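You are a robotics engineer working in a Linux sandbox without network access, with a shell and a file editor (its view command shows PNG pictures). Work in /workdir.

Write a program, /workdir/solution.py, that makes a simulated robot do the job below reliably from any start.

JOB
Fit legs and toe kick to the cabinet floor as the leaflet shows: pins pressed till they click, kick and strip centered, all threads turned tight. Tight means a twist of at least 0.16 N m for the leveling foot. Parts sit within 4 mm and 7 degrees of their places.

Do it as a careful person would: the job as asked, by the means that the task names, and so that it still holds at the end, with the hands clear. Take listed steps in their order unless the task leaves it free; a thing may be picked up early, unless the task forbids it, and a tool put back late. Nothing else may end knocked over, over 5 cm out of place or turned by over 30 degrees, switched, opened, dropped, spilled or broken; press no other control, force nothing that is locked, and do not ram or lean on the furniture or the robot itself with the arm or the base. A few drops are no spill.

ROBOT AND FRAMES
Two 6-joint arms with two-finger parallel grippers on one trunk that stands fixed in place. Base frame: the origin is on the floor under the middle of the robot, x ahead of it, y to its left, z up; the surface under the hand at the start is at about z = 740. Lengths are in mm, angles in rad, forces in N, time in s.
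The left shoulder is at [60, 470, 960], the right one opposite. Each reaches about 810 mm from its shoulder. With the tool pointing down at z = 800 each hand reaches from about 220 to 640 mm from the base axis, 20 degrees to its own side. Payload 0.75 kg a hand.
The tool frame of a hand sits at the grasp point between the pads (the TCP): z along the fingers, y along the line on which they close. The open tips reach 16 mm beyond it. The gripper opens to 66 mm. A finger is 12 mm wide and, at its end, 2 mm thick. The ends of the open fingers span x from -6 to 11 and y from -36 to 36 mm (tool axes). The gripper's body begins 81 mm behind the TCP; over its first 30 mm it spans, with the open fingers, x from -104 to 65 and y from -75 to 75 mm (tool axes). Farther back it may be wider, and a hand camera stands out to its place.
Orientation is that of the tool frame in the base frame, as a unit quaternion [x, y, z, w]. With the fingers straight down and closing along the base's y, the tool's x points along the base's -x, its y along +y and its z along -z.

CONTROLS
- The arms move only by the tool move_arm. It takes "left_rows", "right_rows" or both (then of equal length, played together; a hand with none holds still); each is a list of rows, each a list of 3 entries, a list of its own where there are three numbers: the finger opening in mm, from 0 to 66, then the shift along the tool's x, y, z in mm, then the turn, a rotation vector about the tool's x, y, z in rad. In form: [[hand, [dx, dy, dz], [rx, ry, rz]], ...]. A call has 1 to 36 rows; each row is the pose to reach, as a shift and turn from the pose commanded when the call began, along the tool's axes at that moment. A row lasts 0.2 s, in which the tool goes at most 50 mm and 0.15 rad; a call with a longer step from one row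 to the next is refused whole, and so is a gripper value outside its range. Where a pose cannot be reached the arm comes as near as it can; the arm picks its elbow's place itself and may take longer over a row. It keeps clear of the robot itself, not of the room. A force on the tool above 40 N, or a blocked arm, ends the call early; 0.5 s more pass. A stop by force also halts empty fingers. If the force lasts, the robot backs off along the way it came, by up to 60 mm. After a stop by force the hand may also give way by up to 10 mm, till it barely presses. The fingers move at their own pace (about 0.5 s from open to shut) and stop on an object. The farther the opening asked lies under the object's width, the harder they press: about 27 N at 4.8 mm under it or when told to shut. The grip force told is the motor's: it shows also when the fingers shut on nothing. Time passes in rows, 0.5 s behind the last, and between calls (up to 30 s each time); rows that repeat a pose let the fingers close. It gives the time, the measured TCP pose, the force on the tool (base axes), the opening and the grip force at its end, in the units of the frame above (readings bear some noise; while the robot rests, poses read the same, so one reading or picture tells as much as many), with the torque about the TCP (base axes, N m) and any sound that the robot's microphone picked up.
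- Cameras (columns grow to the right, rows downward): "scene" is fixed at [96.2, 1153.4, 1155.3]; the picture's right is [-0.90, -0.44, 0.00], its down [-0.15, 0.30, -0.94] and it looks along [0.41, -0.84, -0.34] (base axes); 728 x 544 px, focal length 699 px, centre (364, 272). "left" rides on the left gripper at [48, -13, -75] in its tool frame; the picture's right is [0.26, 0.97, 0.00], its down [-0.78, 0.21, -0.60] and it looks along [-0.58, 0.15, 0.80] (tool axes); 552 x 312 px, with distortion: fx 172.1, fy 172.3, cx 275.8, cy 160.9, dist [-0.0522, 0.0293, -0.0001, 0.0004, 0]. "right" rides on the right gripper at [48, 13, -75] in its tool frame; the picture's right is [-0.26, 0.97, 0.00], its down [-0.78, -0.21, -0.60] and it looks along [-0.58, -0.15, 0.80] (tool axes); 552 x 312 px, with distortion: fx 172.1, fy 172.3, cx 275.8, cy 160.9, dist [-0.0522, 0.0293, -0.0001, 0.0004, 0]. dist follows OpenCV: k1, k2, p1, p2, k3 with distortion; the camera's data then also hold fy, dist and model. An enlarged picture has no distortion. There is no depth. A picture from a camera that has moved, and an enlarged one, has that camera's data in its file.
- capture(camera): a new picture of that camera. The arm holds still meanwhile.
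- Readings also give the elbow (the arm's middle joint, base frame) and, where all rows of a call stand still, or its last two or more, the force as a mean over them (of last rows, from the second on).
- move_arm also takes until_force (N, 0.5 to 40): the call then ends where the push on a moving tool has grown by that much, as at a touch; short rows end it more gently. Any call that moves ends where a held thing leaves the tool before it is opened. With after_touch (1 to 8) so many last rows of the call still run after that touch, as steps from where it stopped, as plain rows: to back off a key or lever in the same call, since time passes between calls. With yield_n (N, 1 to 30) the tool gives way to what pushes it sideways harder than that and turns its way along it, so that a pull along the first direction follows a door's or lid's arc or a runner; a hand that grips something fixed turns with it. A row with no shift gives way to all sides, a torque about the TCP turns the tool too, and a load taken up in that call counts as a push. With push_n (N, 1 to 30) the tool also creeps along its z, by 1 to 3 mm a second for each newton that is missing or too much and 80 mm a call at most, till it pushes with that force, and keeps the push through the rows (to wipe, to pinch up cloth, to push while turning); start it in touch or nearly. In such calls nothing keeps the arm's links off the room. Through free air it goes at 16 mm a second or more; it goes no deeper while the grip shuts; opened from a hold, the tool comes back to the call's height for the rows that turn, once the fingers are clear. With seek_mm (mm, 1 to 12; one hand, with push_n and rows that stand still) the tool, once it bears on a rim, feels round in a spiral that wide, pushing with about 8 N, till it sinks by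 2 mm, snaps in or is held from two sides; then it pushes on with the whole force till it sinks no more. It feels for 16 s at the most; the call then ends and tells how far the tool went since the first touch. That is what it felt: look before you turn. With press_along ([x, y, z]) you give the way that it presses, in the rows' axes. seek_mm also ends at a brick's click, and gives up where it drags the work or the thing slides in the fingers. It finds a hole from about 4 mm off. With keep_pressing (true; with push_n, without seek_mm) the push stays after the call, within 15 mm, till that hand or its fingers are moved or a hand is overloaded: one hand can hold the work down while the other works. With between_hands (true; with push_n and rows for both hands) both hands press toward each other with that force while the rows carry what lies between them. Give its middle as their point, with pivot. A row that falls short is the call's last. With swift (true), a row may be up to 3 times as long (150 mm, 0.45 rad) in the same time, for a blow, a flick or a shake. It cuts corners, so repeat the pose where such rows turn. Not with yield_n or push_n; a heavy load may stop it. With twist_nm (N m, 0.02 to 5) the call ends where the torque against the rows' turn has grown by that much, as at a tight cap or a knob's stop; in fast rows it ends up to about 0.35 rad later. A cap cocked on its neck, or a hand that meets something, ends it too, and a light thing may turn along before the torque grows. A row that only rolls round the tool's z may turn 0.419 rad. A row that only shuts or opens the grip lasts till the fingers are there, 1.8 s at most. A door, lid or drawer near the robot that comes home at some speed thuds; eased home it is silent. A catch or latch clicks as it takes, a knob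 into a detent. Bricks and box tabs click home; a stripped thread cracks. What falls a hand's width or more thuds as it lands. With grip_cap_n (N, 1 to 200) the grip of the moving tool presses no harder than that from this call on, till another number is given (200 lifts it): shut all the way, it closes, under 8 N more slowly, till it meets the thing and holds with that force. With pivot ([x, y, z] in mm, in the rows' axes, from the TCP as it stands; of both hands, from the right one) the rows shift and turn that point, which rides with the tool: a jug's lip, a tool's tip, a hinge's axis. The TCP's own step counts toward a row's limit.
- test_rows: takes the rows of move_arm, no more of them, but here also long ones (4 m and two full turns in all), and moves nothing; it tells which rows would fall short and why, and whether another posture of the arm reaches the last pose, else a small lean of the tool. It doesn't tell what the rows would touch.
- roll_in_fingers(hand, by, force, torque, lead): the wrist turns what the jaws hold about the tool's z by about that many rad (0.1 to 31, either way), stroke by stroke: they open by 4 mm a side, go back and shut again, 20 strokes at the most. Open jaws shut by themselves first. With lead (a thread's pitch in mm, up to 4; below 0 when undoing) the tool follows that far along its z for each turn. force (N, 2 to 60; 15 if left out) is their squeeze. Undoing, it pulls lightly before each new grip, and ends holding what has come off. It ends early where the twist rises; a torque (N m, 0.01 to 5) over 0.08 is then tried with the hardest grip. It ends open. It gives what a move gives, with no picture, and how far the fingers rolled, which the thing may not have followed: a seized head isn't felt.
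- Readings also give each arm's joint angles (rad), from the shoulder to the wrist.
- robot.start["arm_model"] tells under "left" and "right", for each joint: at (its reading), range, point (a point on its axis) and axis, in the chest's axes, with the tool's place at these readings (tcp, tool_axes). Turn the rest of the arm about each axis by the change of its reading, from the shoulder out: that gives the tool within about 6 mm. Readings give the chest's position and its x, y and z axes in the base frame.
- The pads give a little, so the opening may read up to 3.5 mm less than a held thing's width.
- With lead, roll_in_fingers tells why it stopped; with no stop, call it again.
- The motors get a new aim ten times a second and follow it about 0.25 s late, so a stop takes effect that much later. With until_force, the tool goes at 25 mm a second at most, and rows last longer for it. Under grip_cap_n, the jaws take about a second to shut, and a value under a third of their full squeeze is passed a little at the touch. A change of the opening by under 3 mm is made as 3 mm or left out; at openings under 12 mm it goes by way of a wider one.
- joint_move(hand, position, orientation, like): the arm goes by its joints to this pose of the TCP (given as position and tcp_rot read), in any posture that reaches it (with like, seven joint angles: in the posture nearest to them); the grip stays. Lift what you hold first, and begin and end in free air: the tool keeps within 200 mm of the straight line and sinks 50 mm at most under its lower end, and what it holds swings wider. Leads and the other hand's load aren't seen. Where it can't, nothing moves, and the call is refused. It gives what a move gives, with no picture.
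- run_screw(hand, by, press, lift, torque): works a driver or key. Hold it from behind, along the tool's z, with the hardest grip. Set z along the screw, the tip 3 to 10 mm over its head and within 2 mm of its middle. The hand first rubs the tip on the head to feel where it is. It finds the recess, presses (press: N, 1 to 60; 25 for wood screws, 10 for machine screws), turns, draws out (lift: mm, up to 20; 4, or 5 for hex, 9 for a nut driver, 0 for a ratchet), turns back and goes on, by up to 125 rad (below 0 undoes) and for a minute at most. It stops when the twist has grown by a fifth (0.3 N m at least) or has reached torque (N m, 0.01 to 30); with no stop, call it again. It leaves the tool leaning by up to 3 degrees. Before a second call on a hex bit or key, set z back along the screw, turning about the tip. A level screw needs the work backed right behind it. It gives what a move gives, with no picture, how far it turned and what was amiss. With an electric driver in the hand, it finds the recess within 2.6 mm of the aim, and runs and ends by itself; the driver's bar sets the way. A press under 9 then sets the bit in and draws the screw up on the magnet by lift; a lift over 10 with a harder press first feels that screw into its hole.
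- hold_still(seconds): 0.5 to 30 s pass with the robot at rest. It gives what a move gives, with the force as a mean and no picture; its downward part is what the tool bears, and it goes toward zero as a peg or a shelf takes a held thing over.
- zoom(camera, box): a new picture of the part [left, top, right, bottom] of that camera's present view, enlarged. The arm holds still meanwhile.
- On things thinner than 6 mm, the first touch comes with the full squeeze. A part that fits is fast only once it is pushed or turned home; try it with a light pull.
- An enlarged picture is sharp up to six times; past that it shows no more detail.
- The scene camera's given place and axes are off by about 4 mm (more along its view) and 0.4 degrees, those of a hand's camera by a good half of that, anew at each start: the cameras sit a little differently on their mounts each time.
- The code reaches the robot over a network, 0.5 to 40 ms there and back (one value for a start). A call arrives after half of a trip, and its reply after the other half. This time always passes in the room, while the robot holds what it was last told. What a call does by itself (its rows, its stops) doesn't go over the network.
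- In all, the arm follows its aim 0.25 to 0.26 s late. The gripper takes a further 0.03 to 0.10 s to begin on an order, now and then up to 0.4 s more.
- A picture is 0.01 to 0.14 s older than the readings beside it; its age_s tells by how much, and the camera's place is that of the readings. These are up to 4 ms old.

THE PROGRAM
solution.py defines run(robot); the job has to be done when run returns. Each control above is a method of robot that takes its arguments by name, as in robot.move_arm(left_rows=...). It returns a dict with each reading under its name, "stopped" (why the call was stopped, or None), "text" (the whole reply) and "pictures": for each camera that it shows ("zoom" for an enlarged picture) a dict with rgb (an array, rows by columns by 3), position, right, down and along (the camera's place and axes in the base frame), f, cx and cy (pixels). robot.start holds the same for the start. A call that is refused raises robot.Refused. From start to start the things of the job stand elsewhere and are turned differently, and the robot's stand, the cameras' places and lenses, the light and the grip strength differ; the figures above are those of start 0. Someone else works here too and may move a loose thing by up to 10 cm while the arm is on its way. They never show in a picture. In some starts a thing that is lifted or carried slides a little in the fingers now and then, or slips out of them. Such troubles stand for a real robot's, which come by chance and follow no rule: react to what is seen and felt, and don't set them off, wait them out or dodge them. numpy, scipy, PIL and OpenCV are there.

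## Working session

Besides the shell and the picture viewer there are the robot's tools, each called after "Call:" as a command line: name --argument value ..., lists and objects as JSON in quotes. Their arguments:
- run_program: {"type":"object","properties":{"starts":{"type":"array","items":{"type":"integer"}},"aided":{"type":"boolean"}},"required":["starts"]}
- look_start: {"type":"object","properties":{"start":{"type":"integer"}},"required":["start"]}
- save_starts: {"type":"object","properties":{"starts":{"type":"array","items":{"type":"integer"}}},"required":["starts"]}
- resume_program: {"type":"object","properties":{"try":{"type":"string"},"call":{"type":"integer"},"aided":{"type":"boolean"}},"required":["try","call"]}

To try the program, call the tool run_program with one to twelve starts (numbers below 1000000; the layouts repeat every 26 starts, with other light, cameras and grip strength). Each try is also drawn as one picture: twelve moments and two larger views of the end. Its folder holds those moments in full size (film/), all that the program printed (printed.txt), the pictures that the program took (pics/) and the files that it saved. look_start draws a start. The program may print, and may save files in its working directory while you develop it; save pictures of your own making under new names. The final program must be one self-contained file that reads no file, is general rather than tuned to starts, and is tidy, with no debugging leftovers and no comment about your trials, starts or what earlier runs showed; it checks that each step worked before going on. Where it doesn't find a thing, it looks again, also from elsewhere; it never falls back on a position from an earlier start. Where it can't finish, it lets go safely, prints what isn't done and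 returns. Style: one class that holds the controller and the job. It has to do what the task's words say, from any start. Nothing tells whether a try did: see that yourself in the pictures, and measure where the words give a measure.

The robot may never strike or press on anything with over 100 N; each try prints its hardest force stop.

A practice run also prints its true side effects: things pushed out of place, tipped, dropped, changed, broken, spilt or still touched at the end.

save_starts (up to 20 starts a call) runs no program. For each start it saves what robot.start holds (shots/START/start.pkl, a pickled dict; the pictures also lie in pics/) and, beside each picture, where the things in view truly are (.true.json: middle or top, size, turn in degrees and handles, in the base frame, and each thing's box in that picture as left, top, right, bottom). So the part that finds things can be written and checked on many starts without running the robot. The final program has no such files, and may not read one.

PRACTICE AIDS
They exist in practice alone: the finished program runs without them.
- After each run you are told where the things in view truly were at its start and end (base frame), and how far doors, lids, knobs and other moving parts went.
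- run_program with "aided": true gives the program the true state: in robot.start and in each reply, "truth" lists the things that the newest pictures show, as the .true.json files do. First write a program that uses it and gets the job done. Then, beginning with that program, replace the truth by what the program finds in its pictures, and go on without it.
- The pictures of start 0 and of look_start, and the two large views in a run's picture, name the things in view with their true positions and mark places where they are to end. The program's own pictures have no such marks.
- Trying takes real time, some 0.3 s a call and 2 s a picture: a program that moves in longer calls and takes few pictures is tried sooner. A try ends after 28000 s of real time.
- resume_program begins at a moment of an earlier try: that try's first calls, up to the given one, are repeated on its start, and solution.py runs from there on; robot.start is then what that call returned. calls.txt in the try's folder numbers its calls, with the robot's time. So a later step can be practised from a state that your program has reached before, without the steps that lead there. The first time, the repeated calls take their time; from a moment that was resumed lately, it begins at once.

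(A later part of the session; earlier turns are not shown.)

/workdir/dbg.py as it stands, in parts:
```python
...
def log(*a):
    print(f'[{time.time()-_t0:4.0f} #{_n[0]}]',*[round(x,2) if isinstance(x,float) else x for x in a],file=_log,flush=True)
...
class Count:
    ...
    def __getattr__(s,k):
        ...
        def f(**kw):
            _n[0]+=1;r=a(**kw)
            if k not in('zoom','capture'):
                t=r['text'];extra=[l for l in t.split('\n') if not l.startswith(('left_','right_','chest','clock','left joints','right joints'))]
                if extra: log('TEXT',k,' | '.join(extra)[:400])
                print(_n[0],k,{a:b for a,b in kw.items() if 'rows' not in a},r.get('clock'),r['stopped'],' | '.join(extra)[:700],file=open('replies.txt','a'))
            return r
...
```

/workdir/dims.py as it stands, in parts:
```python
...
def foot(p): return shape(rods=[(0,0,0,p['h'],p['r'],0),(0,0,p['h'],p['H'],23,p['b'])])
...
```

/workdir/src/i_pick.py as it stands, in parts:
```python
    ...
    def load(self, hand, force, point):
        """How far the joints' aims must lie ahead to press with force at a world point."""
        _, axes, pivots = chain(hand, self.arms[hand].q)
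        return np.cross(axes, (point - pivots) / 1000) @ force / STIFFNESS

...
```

```bash
cd /workdir; grep -n -B14 -A12 "missed the pin" runs/030_start5/log.txt | cut -c1-170; grep TEXT runs/030_start*/log.txt | grep -v "heard: snap" | cut -c1-260
```

```text
74-[1093 #192]   fit socket 0.78 282 [ 0.4 -2.2 -1.4 -0.1 -0.2  0.1] sd [10 11  9  1  1  1]
75-[1093 #192]   fit pin 0.67 61 [ 0.2  0.6 -0.6  0.3 -0.4 -0. ] sd [4 4 3 3 3 4]
76-[1111 #194]   peck True [0. 0.] [ 0.6  1.1 -3.9]
77-[1124 #195]   sink 0.0 3.76 [ 1.  -0.4  3.7 -0.1 -0.1  0.2] [-4.4  5.4 15.9]
78-[1153 #201]   fit pin 0.88 59 [ 0.1 -2.6  4.3  0.4  0.2 -0.2] sd [ 2  1  5  5  6 50]
79-[1159 #203] settle [ 0.  -0.3 -0.4] trim [ 0. -1.  2.  3. -1. -2.]
80-[1166 #204] TEXT move_arm heard: snap
81-[1176 #205] DONE pin 0 clock 315.6
82-[1176 #205] STATE pin0
83-[1176 #205] STEP pin 1
84-[1176 #205] PICK pin [368. 424. 748.] left cost 8.81 last True tilt 40 50 lean 0 to [445. -12. 762.]
85-[1189 #208]   fit pin 0.79 98 [-1.4  0.7 -2.3 -1.2 -0.7  0.2] sd [0 1 6 6 7 3]
86-[1199 #211] settle [ 0.8 -1.9 -2.7] trim [ 15.  15.  -8.   9. -15.  -7.]
87-[1200 #212] TEXT move_arm stops so far: 1, the hardest at 43 N | stopped in row 1 (left hand): the force on the tool passed its limit at 43 N (the readings are from af
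88:[1200 #212] TROUBLE RuntimeError('the fingers missed the pin') pick:1510
89-[1200 #212] RECOVER [('left', 27.9, True), ('right', 46.8, False)]
90-[1206 #213] TEXT move_arm stops so far: 1, the hardest at 43 N
91-[1208 #214] TEXT joint_move stops so far: 1, the hardest at 43 N
92-[1210 #215] TEXT move_arm stops so far: 1, the hardest at 43 N
93-[1213 #216] TEXT move_arm stops so far: 1, the hardest at 43 N
94-[1217 #217] TEXT move_arm stops so far: 1, the hardest at 43 N
95-[1220 #218] TEXT move_arm stops so far: 1, the hardest at 43 N
96-[1222 #219] TEXT move_arm stops so far: 1, the hardest at 43 N
97-[1225 #220] TEXT move_arm stops so far: 1, the hardest at 43 N
98-[1228 #220] PICK pin [367. 425. 746.] left cost 12.0 last False tilt 1 0 lean 0 to [475.  75. 766.]
99-[1244 #221] TEXT move_arm stops so far: 1, the hardest at 43 N
100-[1248 #222] TEXT move_arm stops so far: 1, the hardest at 43 N
runs/030_start0/log.txt:[3763 #602] TEXT move_arm stopped in row 4 (left hand): the held thing left the tool; the commanded pose is now the measured one
runs/030_start5/log.txt:[1200 #212] TEXT move_arm stops so far: 1, the hardest at 43 N | stopped in row 1 (left hand): the force on the tool passed its limit at 43 N (the readings are from after the stop); the commanded pose is now the measured one
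runs/030_start5/log.txt:[1206 #213] TEXT move_arm stops so far: 1, the hardest at 43 N
runs/030_start5/log.txt:[1208 #214] TEXT joint_move stops so far: 1, the hardest at 43 N
runs/030_start5/log.txt:[1210 #215] TEXT move_arm stops so far: 1, the hardest at 43 N
runs/030_start5/log.txt:[1213 #216] TEXT move_arm stops so far: 1, the hardest at 43 N
runs/030_start5/log.txt:[1217 #217] TEXT move_arm stops so far: 1, the hardest at 43 N
runs/030_start5/log.txt:[1220 #218] TEXT move_arm stops so far: 1, the hardest at 43 N
runs/030_start5/log.txt:[1222 #219] TEXT move_arm stops so far: 1, the hardest at 43 N
runs/030_start5/log.txt:[1225 #220] TEXT move_arm stops so far: 1, the hardest at 43 N
runs/030_start5/log.txt:[1244 #221] TEXT move_arm stops so far: 1, the hardest at 43 N
runs/030_start5/log.txt:[1248 #222] TEXT move_arm stops so far: 1, the hardest at 43 N
runs/030_start5/log.txt:[1252 #223] TEXT move_arm stops so far: 1, the hardest at 43 N
runs/030_start5/log.txt:[1256 #225] TEXT move_arm stops so far: 1, the hardest at 43 N
runs/030_start5/log.txt:[1259 #226] TEXT move_arm stops so far: 1, the hardest at 43 N
runs/030_start5/log.txt:[1263 #227] TEXT move_arm stops so far: 1, the hardest at 43 N
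runs/030_start5/log.txt:[1279 #229] TEXT move_arm stops so far: 1, the hardest at 43 N
runs/030_start5/log.txt:[1282 #230] TEXT move_arm stops so far: 1, the hardest at 43 N
runs/030_start5/log.txt:[1288 #231] TEXT move_arm stops so far: 1, the hardest at 43 N
runs/030_start5/log.txt:[1296 #232] TEXT move_arm stops so far: 1, the hardest at 43 N
runs/030_start5/log.txt:[1305 #233] TEXT move_arm stops so far: 1, the hardest at 43 N
runs/030_start5/log.txt:[1308 #234] TEXT move_arm stops so far: 1, the hardest at 43 N
runs/030_start5/log.txt:[1317 #235] TEXT move_arm stops so far: 1, the hardest at 43 N
runs/030_start5/log.txt:[1328 #236] TEXT move_arm stops so far: 1, the hardest at 43 N
runs/030_start5/log.txt:[1331 #237] TEXT move_arm stops so far: 1, the hardest at 43 N
runs/030_start5/log.txt:[1335 #239] TEXT move_arm stops so far: 1, the hardest at 43 N
runs/030_start5/log.txt:[1339 #240] TEXT move_arm stops so far: 1, the hardest at 43 N
runs/030_start5/log.txt:[1342 #241] TEXT move_arm stops so far: 1, the hardest at 43 N
runs/030_start5/log.txt:[1346 #242] TEXT move_arm stops so far: 1, the hardest at 43 N
runs/030_start5/log.txt:[1371 #244] TEXT move_arm stops so far: 1, the hardest at 43 N
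runs/030_start5/log.txt:[1375 #245] TEXT move_arm stops so far: 1, the hardest at 43 N
runs/030_start5/log.txt:[1380 #246] TEXT move_arm stops so far: 1, the hardest at 43 N
runs/030_start5/log.txt:[1385 #248] TEXT move_arm stops so far: 1, the hardest at 43 N
runs/030_start5/log.txt:[1391 #249] TEXT move_arm stops so far: 1, the hardest at 43 N
runs/030_start5/log.txt:[1401 #250] TEXT move_arm stops so far: 1, the hardest at 43 N
runs/030_start5/log.txt:[1416 #252] TEXT move_arm stops so far: 1, the hardest at 43 N
runs/030_start5/log.txt:[1425 #253] TEXT move_arm stops so far: 1, the hardest at 43 N
runs/030_start5/log.txt:[1439 #254] TEXT move_arm stops so far: 1, the hardest at 43 N
runs/030_start5/log.txt:[1453 #255] TEXT move_arm stops so far: 1, the hardest at 43 N
runs/030_start5/log.txt:[1458 #256] TEXT move_arm stops so far: 1, the hardest at 43 N
runs/030_start5/log.txt:[1461 #257] TEXT move_arm stops so far: 1, the hardest at 43 N
runs/030_start5/log.txt:[1473 #258] TEXT move_arm stops so far: 1, the hardest at 43 N
runs/030_start5/log.txt:[1475 #259] TEXT move_arm stops so far: 1, the hardest at 43 N
runs/030_start5/log.txt:[1478 #260] TEXT move_arm stops so far: 1, the hardest at 43 N
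runs/030_start5/log.txt:[1483 #262] TEXT move_arm stops so far: 1, the hardest at 43 N
runs/030_start5/log.txt:[1493 #263] TEXT move_arm stops so far: 1, the hardest at 43 N
runs/030_start5/log.txt:[1512 #264] TEXT move_arm stops so far: 1, the hardest at 43 N
runs/030_start5/log.txt:[1538 #265] TEXT move_arm stops so far: 1, the hardest at 43 N
runs/030_start5/log.txt:[1579 #267] TEXT move_arm stops so far: 2, the hardest at 43 N
runs/030_start5/log.txt:[1592 #268] TEXT joint_move stops so far: 2, the hardest at 43 N
runs/030_start5/log.txt:[1601 #269] TEXT move_arm stops so far: 2, the hardest at 43 N
runs/030_start5/log.txt:[1607 #270] TEXT move_arm stops so far: 2, the hardest at 43 N
runs/030_start5/log.txt:[1610 #271] TEXT move_arm stops so far: 2, the hardest at 43 N
runs/030_start5/log.txt:[1614 #273] TEXT move_arm stops so far: 2, the hardest at 43 N
runs/030_start5/log.txt:[1617 #274] TEXT move_arm stops so far: 2, the hardest at 43 N
runs/030_start5/log.txt:[1621 #275] TEXT move_arm stops so far: 2, the hardest at 43 N
runs/030_start5/log.txt:[1637 #277] TEXT move_arm stops so far: 2, the hardest at 43 N
runs/030_start5/log.txt:[1641 #278] TEXT move_arm stops so far: 2, the hardest at 43 N
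runs/030_start5/log.txt:[1645 #279] TEXT move_arm stops so far: 2, the hardest at 43 N
runs/030_start5/log.txt:[1648 #280] TEXT move_arm stops so far: 2, the hardest at 43 N
runs/030_start5/log.txt:[1657 #281] TEXT move_arm stops so far: 2, the hardest at 43 N
runs/030_start5/log.txt:[1662 #282] TEXT move_arm stops so far: 2, the hardest at 43 N
runs/030_start5/log.txt:[1668 #283] TEXT move_arm stops so far: 2, the hardest at 43 N
runs/030_start5/log.txt:[1671 #284] TEXT move_arm stops so far: 2, the hardest at 43 N
runs/030_start5/log.txt:[1676 #286] TEXT move_arm stops so far: 2, the hardest at 43 N
runs/030_start5/log.txt:[1681 #287] TEXT move_arm stops so far: 2, the hardest at 43 N
runs/030_start5/log.txt:[1685 #288] TEXT move_arm stops so far: 2, the hardest at 43 N
runs/030_start5/log.txt:[1690 #289] TEXT move_arm stops so far: 2, the hardest at 43 N
runs/030_start5/log.txt:[1711 #291] TEXT move_arm stops so far: 2, the hardest at 43 N
runs/030_start5/log.txt:[1714 #292] TEXT move_arm stops so far: 2, the hardest at 43 N
runs/030_start5/log.txt:[1719 #294] TEXT move_arm stops so far: 2, the hardest at 43 N
runs/030_start5/log.txt:[1726 #295] TEXT move_arm stops so far: 2, the hardest at 43 N
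runs/030_start5/log.txt:[1744 #297] TEXT move_arm stops so far: 2, the hardest at 43 N
runs/030_start5/log.txt:[1753 #298] TEXT move_arm stops so far: 2, the hardest at 43 N
runs/030_start5/log.txt:[1765 #299] TEXT move_arm stops so far: 2, the hardest at 43 N
runs/030_start5/log.txt:[1775 #300] TEXT move_arm stops so far: 2, the hardest at 43 N
runs/030_start5/log.txt:[1785 #301] TEXT move_arm stops so far: 2, the hardest at 43 N
runs/030_start5/log.txt:[1787 #302] TEXT move_arm stops so far: 2, the hardest at 43 N
runs/030_start5/log.txt:[1795 #303] TEXT move_arm stops so far: 2, the hardest at 43 N
runs/030_start5/log.txt:[1798 #304] TEXT move_arm stops so far: 2, the hardest at 43 N
runs/030_start5/log.txt:[1802 #306] TEXT move_arm stops so far: 2, the hardest at 43 N
runs/030_start5/log.txt:[1819 #308] TEXT move_arm stops so far: 2, the hardest at 43 N
runs/030_start5/log.txt:[1833 #309] TEXT move_arm stops so far: 2, the hardest at 43 N
runs/030_start5/log.txt:[1835 #310] TEXT move_arm stops so far: 2, the hardest at 43 N
runs/030_start5/log.txt:[1840 #312] TEXT move_arm stops so far: 2, the hardest at 43 N
runs/030_start5/log.txt:[1843 #313] TEXT move_arm stops so far: 2, the hardest at 43 N
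runs/030_start5/log.txt:[1847 #314] TEXT move_arm stops so far: 2, the hardest at 43 N
runs/030_start5/log.txt:[1871 #316] TEXT move_arm stops so far: 2, the hardest at 43 N
runs/030_start5/log.txt:[1874 #317] TEXT move_arm stops so far: 2, the hardest at 43 N
runs/030_start5/log.txt:[1878 #318] TEXT move_arm stops so far: 2, the hardest at 43 N
runs/030_start5/log.txt:[1885 #319] TEXT move_arm stops so far: 2, the hardest at 43 N
runs/030_start5/log.txt:[1894 #320] TEXT move_arm stops so far: 2, the hardest at 43 N
runs/030_start5/log.txt:[1899 #321] TEXT move_arm stops so far: 2, the hardest at 43 N
runs/030_start5/log.txt:[1902 #322] TEXT move_arm stops so far: 2, the hardest at 43 N
runs/030_start5/log.txt:[1911 #323] TEXT move_arm stops so far: 2, the hardest at 43 N
runs/030_start5/log.txt:[1914 #324] TEXT move_arm stops so far: 2, the hardest at 43 N
runs/030_start5/log.txt:[1919 #326] TEXT move_arm stops so far: 2, the hardest at 43 N
runs/030_start5/log.txt:[1921 #327] TEXT move_arm stops so far: 2, the hardest at 43 N
runs/030_start5/log.txt:[1925 #328] TEXT move_arm stops so far: 2, the hardest at 43 N
runs/030_start5/log.txt:[1945 #330] TEXT move_arm stops so far: 2, the hardest at 43 N
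runs/030_start5/log.txt:[1949 #331] TEXT move_arm stops so far: 2, the hardest at 43 N
runs/030_start5/log.txt:[1955 #333] TEXT move_arm stops so far: 2, the hardest at 43 N
runs/030_start5/log.txt:[1964 #334] TEXT move_arm stops so far: 2, the hardest at 43 N
runs/030_start5/log.txt:[1978 #335] TEXT move_arm stops so far: 2, the hardest at 43 N
runs/030_start5/log.txt:[2000 #337] TEXT move_arm stops so far: 2, the hardest at 43 N
runs/030_start5/log.txt:[2010 #338] TEXT move_arm stops so far: 2, the hardest at 43 N
runs/030_start5/log.txt:[2024 #339] TEXT move_arm stops so far: 2, the hardest at 43 N
runs/030_start5/log.txt:[2035 #340] TEXT move_arm stops so far: 2, the hardest at 43 N
runs/030_start5/log.txt:[2040 #341] TEXT move_arm stops so far: 2, the hardest at 43 N
runs/030_start5/log.txt:[2043 #342] TEXT move_arm stops so far: 2, the hardest at 43 N
runs/030_start5/log.txt:[2048 #343] TEXT move_arm stops so far: 2, the hardest at 43 N
runs/030_start5/log.txt:[2051 #344] TEXT move_arm stops so far: 2, the hardest at 43 N
runs/030_start5/log.txt:[2055 #346] TEXT move_arm stops so far: 2, the hardest at 43 N
runs/030_start5/log.txt:[2059 #347] TEXT move_arm stops so far: 2, the hardest at 43 N
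runs/030_start5/log.txt:[2072 #348] TEXT move_arm stops so far: 2, the hardest at 43 N
runs/030_start5/log.txt:[2094 #349] TEXT move_arm stops so far: 2, the hardest at 43 N
runs/030_start5/log.txt:[2128 #351] TEXT move_arm stops so far: 2, the hardest at 43 N
runs/030_start5/log.txt:[2138 #352] TEXT move_arm stops so far: 2, the hardest at 43 N
runs/030_start5/log.txt:[2146 #353] TEXT move_arm stops so far: 2, the hardest at 43 N
runs/030_start5/log.txt:[2148 #354] TEXT move_arm stops so far: 2, the hardest at 43 N
runs/030_start5/log.txt:[2155 #356] TEXT move_arm stops so far: 2, the hardest at 43 N
runs/030_start5/log.txt:[2160 #357] TEXT move_arm stops so far: 2, the hardest at 43 N
runs/030_start5/log.txt:[2164 #358] TEXT move_arm stops so far: 2, the hardest at 43 N
runs/030_start5/log.txt:[2187 #360] TEXT move_arm stops so far: 2, the hardest at 43 N
runs/030_start5/log.txt:[2190 #361] TEXT move_arm stops so far: 2, the hardest at 43 N
runs/030_start5/log.txt:[2197 #362] TEXT move_arm stops so far: 2, the hardest at 43 N
runs/030_start5/log.txt:[2207 #363] TEXT move_arm stops so far: 2, the hardest at 43 N
runs/030_start5/log.txt:[2213 #364] TEXT move_arm stops so far: 2, the hardest at 43 N
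runs/030_start5/log.txt:[2217 #365] TEXT move_arm stops so far: 2, the hardest at 43 N
runs/030_start5/log.txt:[2226 #366] TEXT move_arm stops so far: 2, the hardest at 43 N
runs/030_start5/log.txt:[2234 #367] TEXT move_arm stops so far: 2, the hardest at 43 N
runs/030_start5/log.txt:[2237 #368] TEXT move_arm stops so far: 2, the hardest at 43 N
runs/030_start5/log.txt:[2243 #370] TEXT move_arm stops so far: 2, the hardest at 43 N
runs/030_start5/log.txt:[2249 #371] TEXT move_arm stops so far: 2, the hardest at 43 N
runs/030_start5/log.txt:[2258 #372] TEXT move_arm stops so far: 2, the hardest at 43 N
runs/030_start5/log.txt:[2276 #374] TEXT move_arm stops so far: 2, the hardest at 43 N
runs/030_start5/log.txt:[2279 #375] TEXT move_arm stops so far: 2, the hardest at 43 N
runs/030_start5/log.txt:[2284 #377] TEXT move_arm stops so far: 2, the hardest at 43 N
runs/030_start5/log.txt:[2288 #378] TEXT move_arm stops so far: 2, the hardest at 43 N
runs/030_start5/log.txt:[2296 #380] TEXT move_arm stops so far: 2, the hardest at 43 N
runs/030_start5/log.txt:[2304 #381] TEXT move_arm stops so far: 2, the hardest at 43 N
runs/030_start5/log.txt:[2312 #382] TEXT move_arm stops so far: 2, the hardest at 43 N
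runs/030_start5/log.txt:[2318 #383] TEXT move_arm stops so far: 2, the hardest at 43 N
runs/030_start5/log.txt:[2328 #384] TEXT move_arm stops so far: 2, the hardest at 43 N
runs/030_start5/log.txt:[2335 #385] TEXT move_arm stops so far: 2, the hardest at 43 N
runs/030_start5/log.txt:[2346 #386] TEXT move_arm stops so far: 2, the hardest at 43 N
runs/030_start5/log.txt:[2354 #387] TEXT move_arm stops so far: 2, the hardest at 43 N
runs/030_start5/log.txt:[2361 #388] TEXT move_arm stops so far: 2, the hardest at 43 N
runs/030_start5/log.txt:[2364 #389] TEXT move_arm stops so far: 2, the hardest at 43 N
runs/030_start5/log.txt:[2374 #391] TEXT move_arm stops so far: 2, the hardest at 43 N
runs/030_start5/log.txt:[2380 #392] TEXT move_arm stops so far: 2, the hardest at 43 N
runs/030_start5/log.txt:[2383 #393] TEXT move_arm stops so far: 2, the hardest at 43 N
runs/030_start5/log.txt:[2387 #395] TEXT move_arm stops so far: 2, the hardest at 43 N
runs/030_start5/log.txt:[2392 #396] TEXT move_arm stops so far: 2, the hardest at 43 N
runs/030_start5/log.txt:[2396 #397] TEXT move_arm stops so far: 2, the hardest at 43 N
runs/030_start5/log.txt:[2400 #398] TEXT move_arm stops so far: 2, the hardest at 43 N
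runs/030_start5/log.txt:[2407 #400] TEXT move_arm stops so far: 2, the hardest at 43 N
runs/030_start5/log.txt:[2411 #401] TEXT move_arm stops so far: 2, the hardest at 43 N
runs/030_start5/log.txt:[2417 #403] TEXT move_arm stops so far: 2, the hardest at 43 N
runs/030_start5/log.txt:[2420 #404] TEXT move_arm stops so far: 2, the hardest at 43 N
runs/030_start5/log.txt:[2429 #406] TEXT move_arm stops so far: 2, the hardest at 43 N
runs/030_start5/log.txt:[2438 #407] TEXT move_arm stops so far: 2, the hardest at 43 N
runs/030_start5/log.txt:[2446 #408] TEXT move_arm stops so far: 2, the hardest at 43 N
runs/030_start5/log.txt:[2457 #409] TEXT move_arm stops so far: 2, the hardest at 43 N
runs/030_start5/log.txt:[2465 #410] TEXT move_arm stops so far: 2, the hardest at 43 N
runs/030_start5/log.txt:[2471 #411] TEXT move_arm stops so far: 2, the hardest at 43 N
runs/030_start5/log.txt:[2474 #412] TEXT move_arm stops so far: 2, the hardest at 43 N
runs/030_start5/log.txt:[2482 #414] TEXT move_arm stops so far: 2, the hardest at 43 N
runs/030_start5/log.txt:[2484 #415] TEXT move_arm stops so far: 2, the hardest at 43 N
runs/030_start5/log.txt:[2488 #417] TEXT move_arm stops so far: 2, the hardest at 43 N
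runs/030_start5/log.txt:[2491 #418] TEXT move_arm stops so far: 2, the hardest at 43 N
runs/030_start5/log.txt:[2495 #419] TEXT move_arm stops so far: 2, the hardest at 43 N
runs/030_start5/log.txt:[2513 #421] TEXT move_arm stops so far: 2, the hardest at 43 N
runs/030_start5/log.txt:[2516 #422] TEXT move_arm stops so far: 2, the hardest at 43 N
runs/030_start5/log.txt:[2523 #423] TEXT move_arm stops so far: 2, the hardest at 43 N
runs/030_start5/log.txt:[2529 #424] TEXT move_arm stops so far: 2, the hardest at 43 N
runs/030_start5/log.txt:[2536 #425] TEXT move_arm stops so far: 2, the hardest at 43 N
runs/030_start5/log.txt:[2539 #426] TEXT move_arm stops so far: 2, the hardest at 43 N
runs/030_start5/log.txt:[2548 #427] TEXT move_arm stops so far: 2, the hardest at 43 N
runs/030_start5/log.txt:[2557 #428] TEXT move_arm stops so far: 2, the hardest at 43 N
runs/030_start5/log.txt:[2559 #429] TEXT move_arm stops so far: 2, the hardest at 43 N
runs/030_start5/log.txt:[2564 #431] TEXT move_arm stops so far: 2, the hardest at 43 N
runs/030_start5/log.txt:[2568 #432] TEXT move_arm stops so far: 2, the hardest at 43 N
runs/030_start5/log.txt:[2572 #433] TEXT move_arm stops so far: 2, the hardest at 43 N
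runs/030_start5/log.txt:[2583 #434] TEXT move_arm stops so far: 2, the hardest at 43 N
runs/030_start5/log.txt:[2591 #435] TEXT move_arm stops so far: 2, the hardest at 43 N
runs/030_start5/log.txt:[2608 #437] TEXT move_arm stops so far: 2, the hardest at 43 N
runs/030_start5/log.txt:[2611 #438] TEXT move_arm stops so far: 2, the hardest at 43 N
runs/030_start5/log.txt:[2616 #440] TEXT move_arm stops so far: 2, the hardest at 43 N
runs/030_start5/log.txt:[2620 #441] TEXT move_arm stops so far: 2, the hardest at 43 N
runs/030_start5/log.txt:[2627 #443] TEXT move_arm stops so far: 2, the hardest at 43 N
runs/030_start5/log.txt:[2633 #444] TEXT move_arm stops so far: 2, the hardest at 43 N
runs/030_start5/log.txt:[2641 #445] TEXT move_arm stops so far: 2, the hardest at 43 N
runs/030_start5/log.txt:[2651 #446] TEXT move_arm stops so far: 2, the hardest at 43 N
runs/030_start5/log.txt:[2660 #447] TEXT move_arm stops so far: 2, the hardest at 43 N
runs/030_start5/log.txt:[2666 #448] TEXT move_arm stops so far: 2, the hardest at 43 N
runs/030_start5/log.txt:[2670 #449] TEXT move_arm stops so far: 2, the hardest at 43 N
runs/030_start5/log.txt:[2679 #451] TEXT move_arm stops so far: 2, the hardest at 43 N
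runs/030_start5/log.txt:[2684 #452] TEXT move_arm stops so far: 2, the hardest at 43 N
runs/030_start5/log.txt:[2687 #453] TEXT move_arm stops so far: 2, the hardest at 43 N
runs/030_start5/log.txt:[2692 #455] TEXT move_arm stops so far: 2, the hardest at 43 N
runs/030_start5/log.txt:[2696 #456] TEXT move_arm stops so far: 2, the hardest at 43 N
runs/030_start5/log.txt:[2700 #457] TEXT move_arm stops so far: 2, the hardest at 43 N
runs/030_start5/log.txt:[2709 #459] TEXT move_arm stops so far: 2, the hardest at 43 N
runs/030_start5/log.txt:[2712 #460] TEXT move_arm stops so far: 2, the hardest at 43 N
runs/030_start5/log.txt:[2718 #462] TEXT move_arm stops so far: 2, the hardest at 43 N
runs/030_start5/log.txt:[2721 #463] TEXT move_arm stops so far: 2, the hardest at 43 N
runs/030_start5/log.txt:[2729 #465] TEXT move_arm stops so far: 2, the hardest at 43 N
runs/030_start5/log.txt:[2738 #466] TEXT move_arm stops so far: 2, the hardest at 43 N
runs/030_start5/log.txt:[2749 #467] TEXT move_arm stops so far: 2, the hardest at 43 N
runs/030_start5/log.txt:[2760 #468] TEXT move_arm stops so far: 2, the hardest at 43 N
runs/030_start5/log.txt:[2769 #469] TEXT move_arm stops so far: 2, the hardest at 43 N
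runs/030_start5/log.txt:[2774 #470] TEXT move_arm stops so far: 2, the hardest at 43 N
runs/030_start5/log.txt:[2778 #471] TEXT move_arm stops so far: 2, the hardest at 43 N
runs/030_start5/log.txt:[2787 #473] TEXT move_arm stops so far: 2, the hardest at 43 N
runs/030_start5/log.txt:[2793 #474] TEXT move_arm stops so far: 2, the hardest at 43 N
runs/030_start5/log.txt:[2796 #475] TEXT move_arm stops so far: 2, the hardest at 43 N
runs/030_start5/log.txt:[2800 #477] TEXT move_arm stops so far: 2, the hardest at 43 N
runs/030_start5/log.txt:[2805 #478] TEXT move_arm stops so far: 2, the hardest at 43 N
runs/030_start5/log.txt:[2809 #479] TEXT move_arm stops so far: 2, the hardest at 43 N
runs/030_start5/log.txt:[2832 #481] TEXT move_arm stops so far: 2, the hardest at 43 N
runs/030_start5/log.txt:[2840 #482] TEXT move_arm stops so far: 2, the hardest at 43 N
runs/030_start5/log.txt:[2843 #483] TEXT move_arm stops so far: 2, the hardest at 43 N
runs/030_start5/log.txt:[2848 #485] TEXT move_arm stops so far: 2, the hardest at 43 N
runs/030_start5/log.txt:[2852 #486] TEXT move_arm stops so far: 2, the hardest at 43 N
runs/030_start5/log.txt:[2860 #488] TEXT move_arm stops so far: 2, the hardest at 43 N
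runs/030_start5/log.txt:[2866 #489] TEXT move_arm stops so far: 2, the hardest at 43 N
runs/030_start5/log.txt:[2872 #490] TEXT move_arm stops so far: 2, the hardest at 43 N
runs/030_start5/log.txt:[2889 #491] TEXT move_arm stops so far: 2, the hardest at 43 N
runs/030_start5/log.txt:[2898 #492] TEXT move_arm stops so far: 2, the hardest at 43 N
runs/030_start5/log.txt:[2902 #493] TEXT move_arm stops so far: 2, the hardest at 43 N
runs/030_start5/log.txt:[2905 #494] TEXT move_arm stops so far: 2, the hardest at 43 N
runs/030_start5/log.txt:[2910 #496] TEXT move_arm stops so far: 2, the hardest at 43 N
runs/030_start5/log.txt:[2914 #497] TEXT move_arm stops so far: 2, the hardest at 43 N
runs/030_start5/log.txt:[2926 #498] TEXT move_arm stops so far: 2, the hardest at 43 N
runs/030_start5/log.txt:[2930 #499] TEXT move_arm stops so far: 2, the hardest at 43 N
```

```bash
cd /workdir; sed -i "s/'left joints','right joints'))\]/'left joints','right joints','stops so far'))]/" dbg.py; for f in runs/030_start5/log.txt; do sed -i '/TEXT [a-z_]* stops so far: ., the hardest at .. N$/d' $f; done; grep -E "^(266|267) " runs/030_start5/replies.txt | cut -c1-300; grep -E "#(25[5-9]|26[0-9]|27[0-9])\]" runs/030_start5/log.txt | cut -c1-150; cat mv.py; python3 mv.py 030_start5 206 213; python3 mv.py 030_start5 262 268; ls runs/030_start5/ov/020*
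```

```text
266 move_arm {} 415.3 stopped in row 13 (right hand): the force on the tool passed its limit at 40 N (the readings are from after the stop); the commanded pose is now the measured one heard: snap | stops so far: 2, the hardest at 43 N | stopped in row 13 (right hand): the force on the tool passed it
267 move_arm {} 416.6 None stops so far: 2, the hardest at 43 N
[1480 #261]   fit pin 0.89 70 [ 3.6  4.5  6.4  0.3  0.4 -0.2] sd [ 2  1  4  5  6 50]
[1493 #263] settle [-0.3  1.7 -0.5] trim [ -1.  12. -11.   5.   2.  -5.]
[1573 #266] TEXT move_arm heard: snap | stops so far: 2, the hardest at 43 N | stopped in row 13 (right hand): the force on the tool passed its limit 
[1579 #267] DONE pin 1 clock 364.2
[1579 #267] STATE pin1
[1579 #267] STEP pin 2
[1583 #267] PICK pin [501. 466. 748.] left cost 11.2 last False tilt 0 0 lean 0 to [375.   0. 766.]
[1611 #272]   fit pin 0.81 104 [ 0.3  0.4 -0.5 -1.  -0.4  0.1] sd [1 1 4 5 7 3]
[1614 #273] settle [ 0.6 -0.5  0.8] trim [ 5. -2. -2.  2. -4.  2.]
[1622 #276]   fit pin 0.8 47 [ 0.   0.3 -1.4  0.   0.5  0.1] sd [2 1 4 8 8 5]
import pickle,numpy as np,sys
np.set_printoptions(suppress=True,precision=2,linewidth=200)
f=open(f'runs/{sys.argv[1]}/moves.pkl','rb');a,b=int(sys.argv[2]),int(sys.argv[3])
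while 1:
    try: n,h,P,q,F,tq,r,o=pickle.load(f)
    except EOFError: break
    if a<=n<=b: print(n,h,len(P),r,'q',q,'lag',((P[-1]-q)*1e3).round(),'F',F,'tq',tq)
206 left 20 True q [-0.31  0.25  2.49  1.3   0.71  0.61] lag [-5.  5. -2. 13.  1. -8.] F [1.2 0.3 2.9] tq [-0.13  0.01 -0.15]
207 left 3 True q [-0.32  0.32  2.49  1.38  0.7   0.52] lag [-1. -2.  0.  4.  1. -1.] F [0.8 1.2 2.9] tq [-0.15  0.01 -0.14]
209 left 5 True q [-0.35  0.49  2.47  1.56  0.72  0.27] lag [ 2.  3. -9. 10. -3. -7.] F [-5.9  1.3 13.7] tq [ 0.    0.24 -0.16]
210 left 4 True q [-0.34  0.48  2.48  1.57  0.71  0.27] lag [ 11.  13. -19.   2.  -3.  -5.] F [-12.1   5.6  26. ] tq [-0.15  0.45 -0.32]
211 left 4 True q [-0.35  0.49  2.47  1.54  0.72  0.28] lag [ 25.  17. -17.  24. -15. -14.] F [-17.9   7.7  33.7] tq [-0.1   0.46 -0.4 ]
212 left 1 False q [-0.36  0.49  2.46  1.56  0.72  0.27] lag [ 27.  12. -10.  13. -20. -13.] F [-18.77   7.46  34.27] tq [0.05 0.08 0.11]
213 left 6 True q [-0.34  0.33  2.49  1.39  0.73  0.48] lag [-3. -9. -5.  7.  6.  3.] F [ 4.2  0.4 -6.2] tq [ 0.13 -0.01  0.1 ]
262 right 3 True q [ 0.92  1.01  0.82 -0.24  1.23  1.01] lag [ -4.   2. -25.   4.   2.  -3.] F [ -8.1 -12.    3.4] tq [-0.2   0.1  -0.04]
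263 right 6 True q [ 0.92  1.02  0.82 -0.24  1.25  1.01] lag [  2.   4. -14.   6.  -2.  -2.] F [-4.2 -4.3  6.9] tq [-0.24  0.1  -0.04]
264 right 6 True q [ 0.92  1.02  0.81 -0.24  1.23  1.01] lag [ 5. 42.  3. 16. -3.  1.] F [ 0.  -1.8 29.2] tq [-0.18  0.36 -0.06]
265 right 10 True q [ 0.92  1.02  0.82 -0.23  1.23  1.01] lag [ 5. 61.  7. 16.  6. -4.] F [ 3.4  2.5 35.8] tq [ 0.17  0.33 -0.01]
266 right 13 False q [ 0.92  1.03  0.81 -0.23  1.24  1.01] lag [ 5. 60. 16. 19. -2. -2.] F [5.4 6.5 2.2] tq [0.17 0.   0.05]
267 right 4 True q [ 0.92  0.98  0.77 -0.22  1.31  0.99] lag [ -2. -16. -15.  -2.   1.  -2.] F [ 1.3  0.9 -5.1] tq [ 0.14 -0.13  0.01]
runs/030_start5/ov/0201_pin.jpg
runs/030_start5/ov/0208_pin.jpg
```

View /workdir/tmp/m.png

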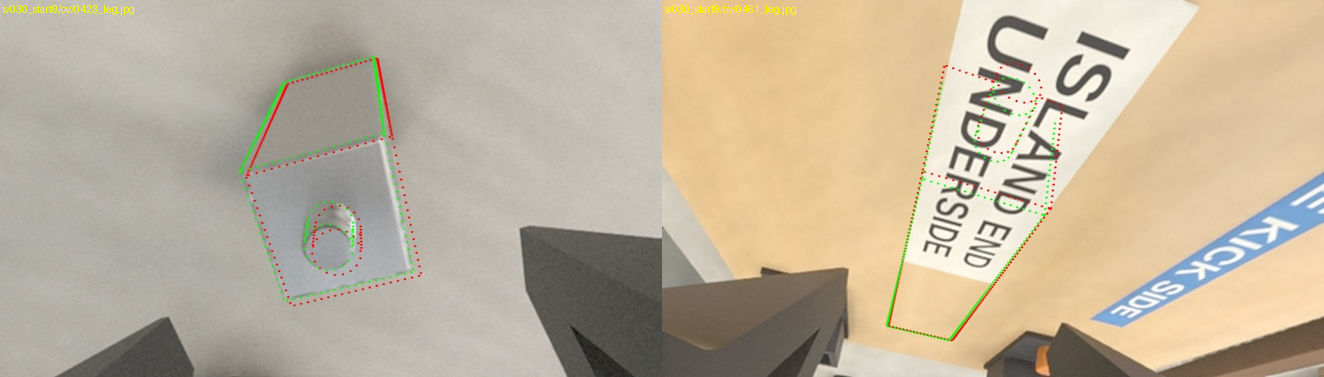

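```bash
cd /workdir
python3 - <<'E'
import pickle,re,numpy as np
for s in (0,1,3,5,9,10):
    M={};f=open(f'runs/030_start{s}/moves.pkl','rb')
    while 1:
        try: m=pickle.load(f);M[m[0]]=m
        except EOFError: break
    L=open(f'runs/030_start{s}/log.txt').read().split('\n');o=[]
    for i,l in enumerate(L):
        if 'heard: snap' in l and 'settle' in L[i-1]:
            a,b=[int(re.search(r'#(\d+)',x).group(1)) for x in (L[i-1],l)]
            o.append(M[b][1][0]+str([int(M[k][4][2]) for k in range(a,b+1)]))
    print(s,*o)
    sc={}
    for l in L:
        m=re.search(r'fit (\w+) ([\d.]+) (\d+)',l)
        if m: sc.setdefault(m.group(1),[]).append(float(m.group(2)))
    print('    ',{k:sorted(v)[:5] for k,v in sc.items()})
E
```

```text
0 l[2, 17] l[3, 18] l[3, 20] l[3, 17]
     {'socket': [0.62, 0.66, 0.67, 0.69, 0.69], 'panel': [0.69, 0.76, 0.77, 0.79, 0.84], 'pin': [0.65, 0.66, 0.67, 0.71, 0.71], 'leg': [0.54, 0.6, 0.61, 0.62, 0.62], 'clip': [0.69, 0.74, 0.74, 0.76, 0.78], 'foot': [0.05, 0.36, 0.64, 0.65, 0.65]}
1 l[3, 19] l[3, 27, 23, 23] l[3, 17]
     {'socket': [0.0, 0.2, 0.7, 0.7, 0.73], 'panel': [0.48, 0.81, 0.82, 0.85, 0.89], 'pin': [0.69, 0.74, 0.76, 0.77, 0.77], 'leg': [0.0, 0.21, 0.55, 0.6, 0.62], 'clip': [0.65, 0.73, 0.88, 0.89]}
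3 l[3, 22, 26] r[4, 22, 23] l[3, 16] l[3, 16]
     {'socket': [0.18, 0.44, 0.72, 0.72, 0.73], 'panel': [0.72, 0.75, 0.84, 0.85, 0.95], 'pin': [0.0, 0.69, 0.74, 0.74, 0.76], 'leg': [0.0, 0.62, 0.63, 0.66, 0.68]}
5 l[3, 23] r[6, 29, 35, 2] l[2, 19] l[2, 20, 18, 31]
     {'socket': [0.47, 0.61, 0.71, 0.71, 0.72], 'panel': [0.42, 0.61, 0.74, 0.8, 0.87], 'pin': [0.67, 0.69, 0.7, 0.72, 0.72], 'leg': [0.66, 0.68, 0.68, 0.69, 0.7], 'clip': [0.75, 0.75, 0.77, 0.81, 0.81]}
9 l[3, 13] l[4, 7, 19] l[2, 16] l[2, 20, 24]
     {'socket': [0.05, 0.68, 0.71, 0.74, 0.74], 'panel': [0.85, 0.86, 0.88, 0.88, 0.93], 'pin': [0.68, 0.72, 0.74, 0.74, 0.75], 'leg': [0.21, 0.23, 0.28, 0.29, 0.3]}
10 l[3, 21, 24, 26] l[2, 19, 26, 23] l[2, 18] l[2, 21, 24]
     {'socket': [0.73, 0.74, 0.77, 0.77, 0.78], 'panel': [0.61, 0.75, 0.87, 0.88, 0.88], 'pin': [0.05, 0.44, 0.71, 0.71, 0.73], 'leg': [0.45, 0.63, 0.64, 0.66, 0.68], 'clip': [0.79, 0.82, 0.83, 0.85, 0.92]}
```

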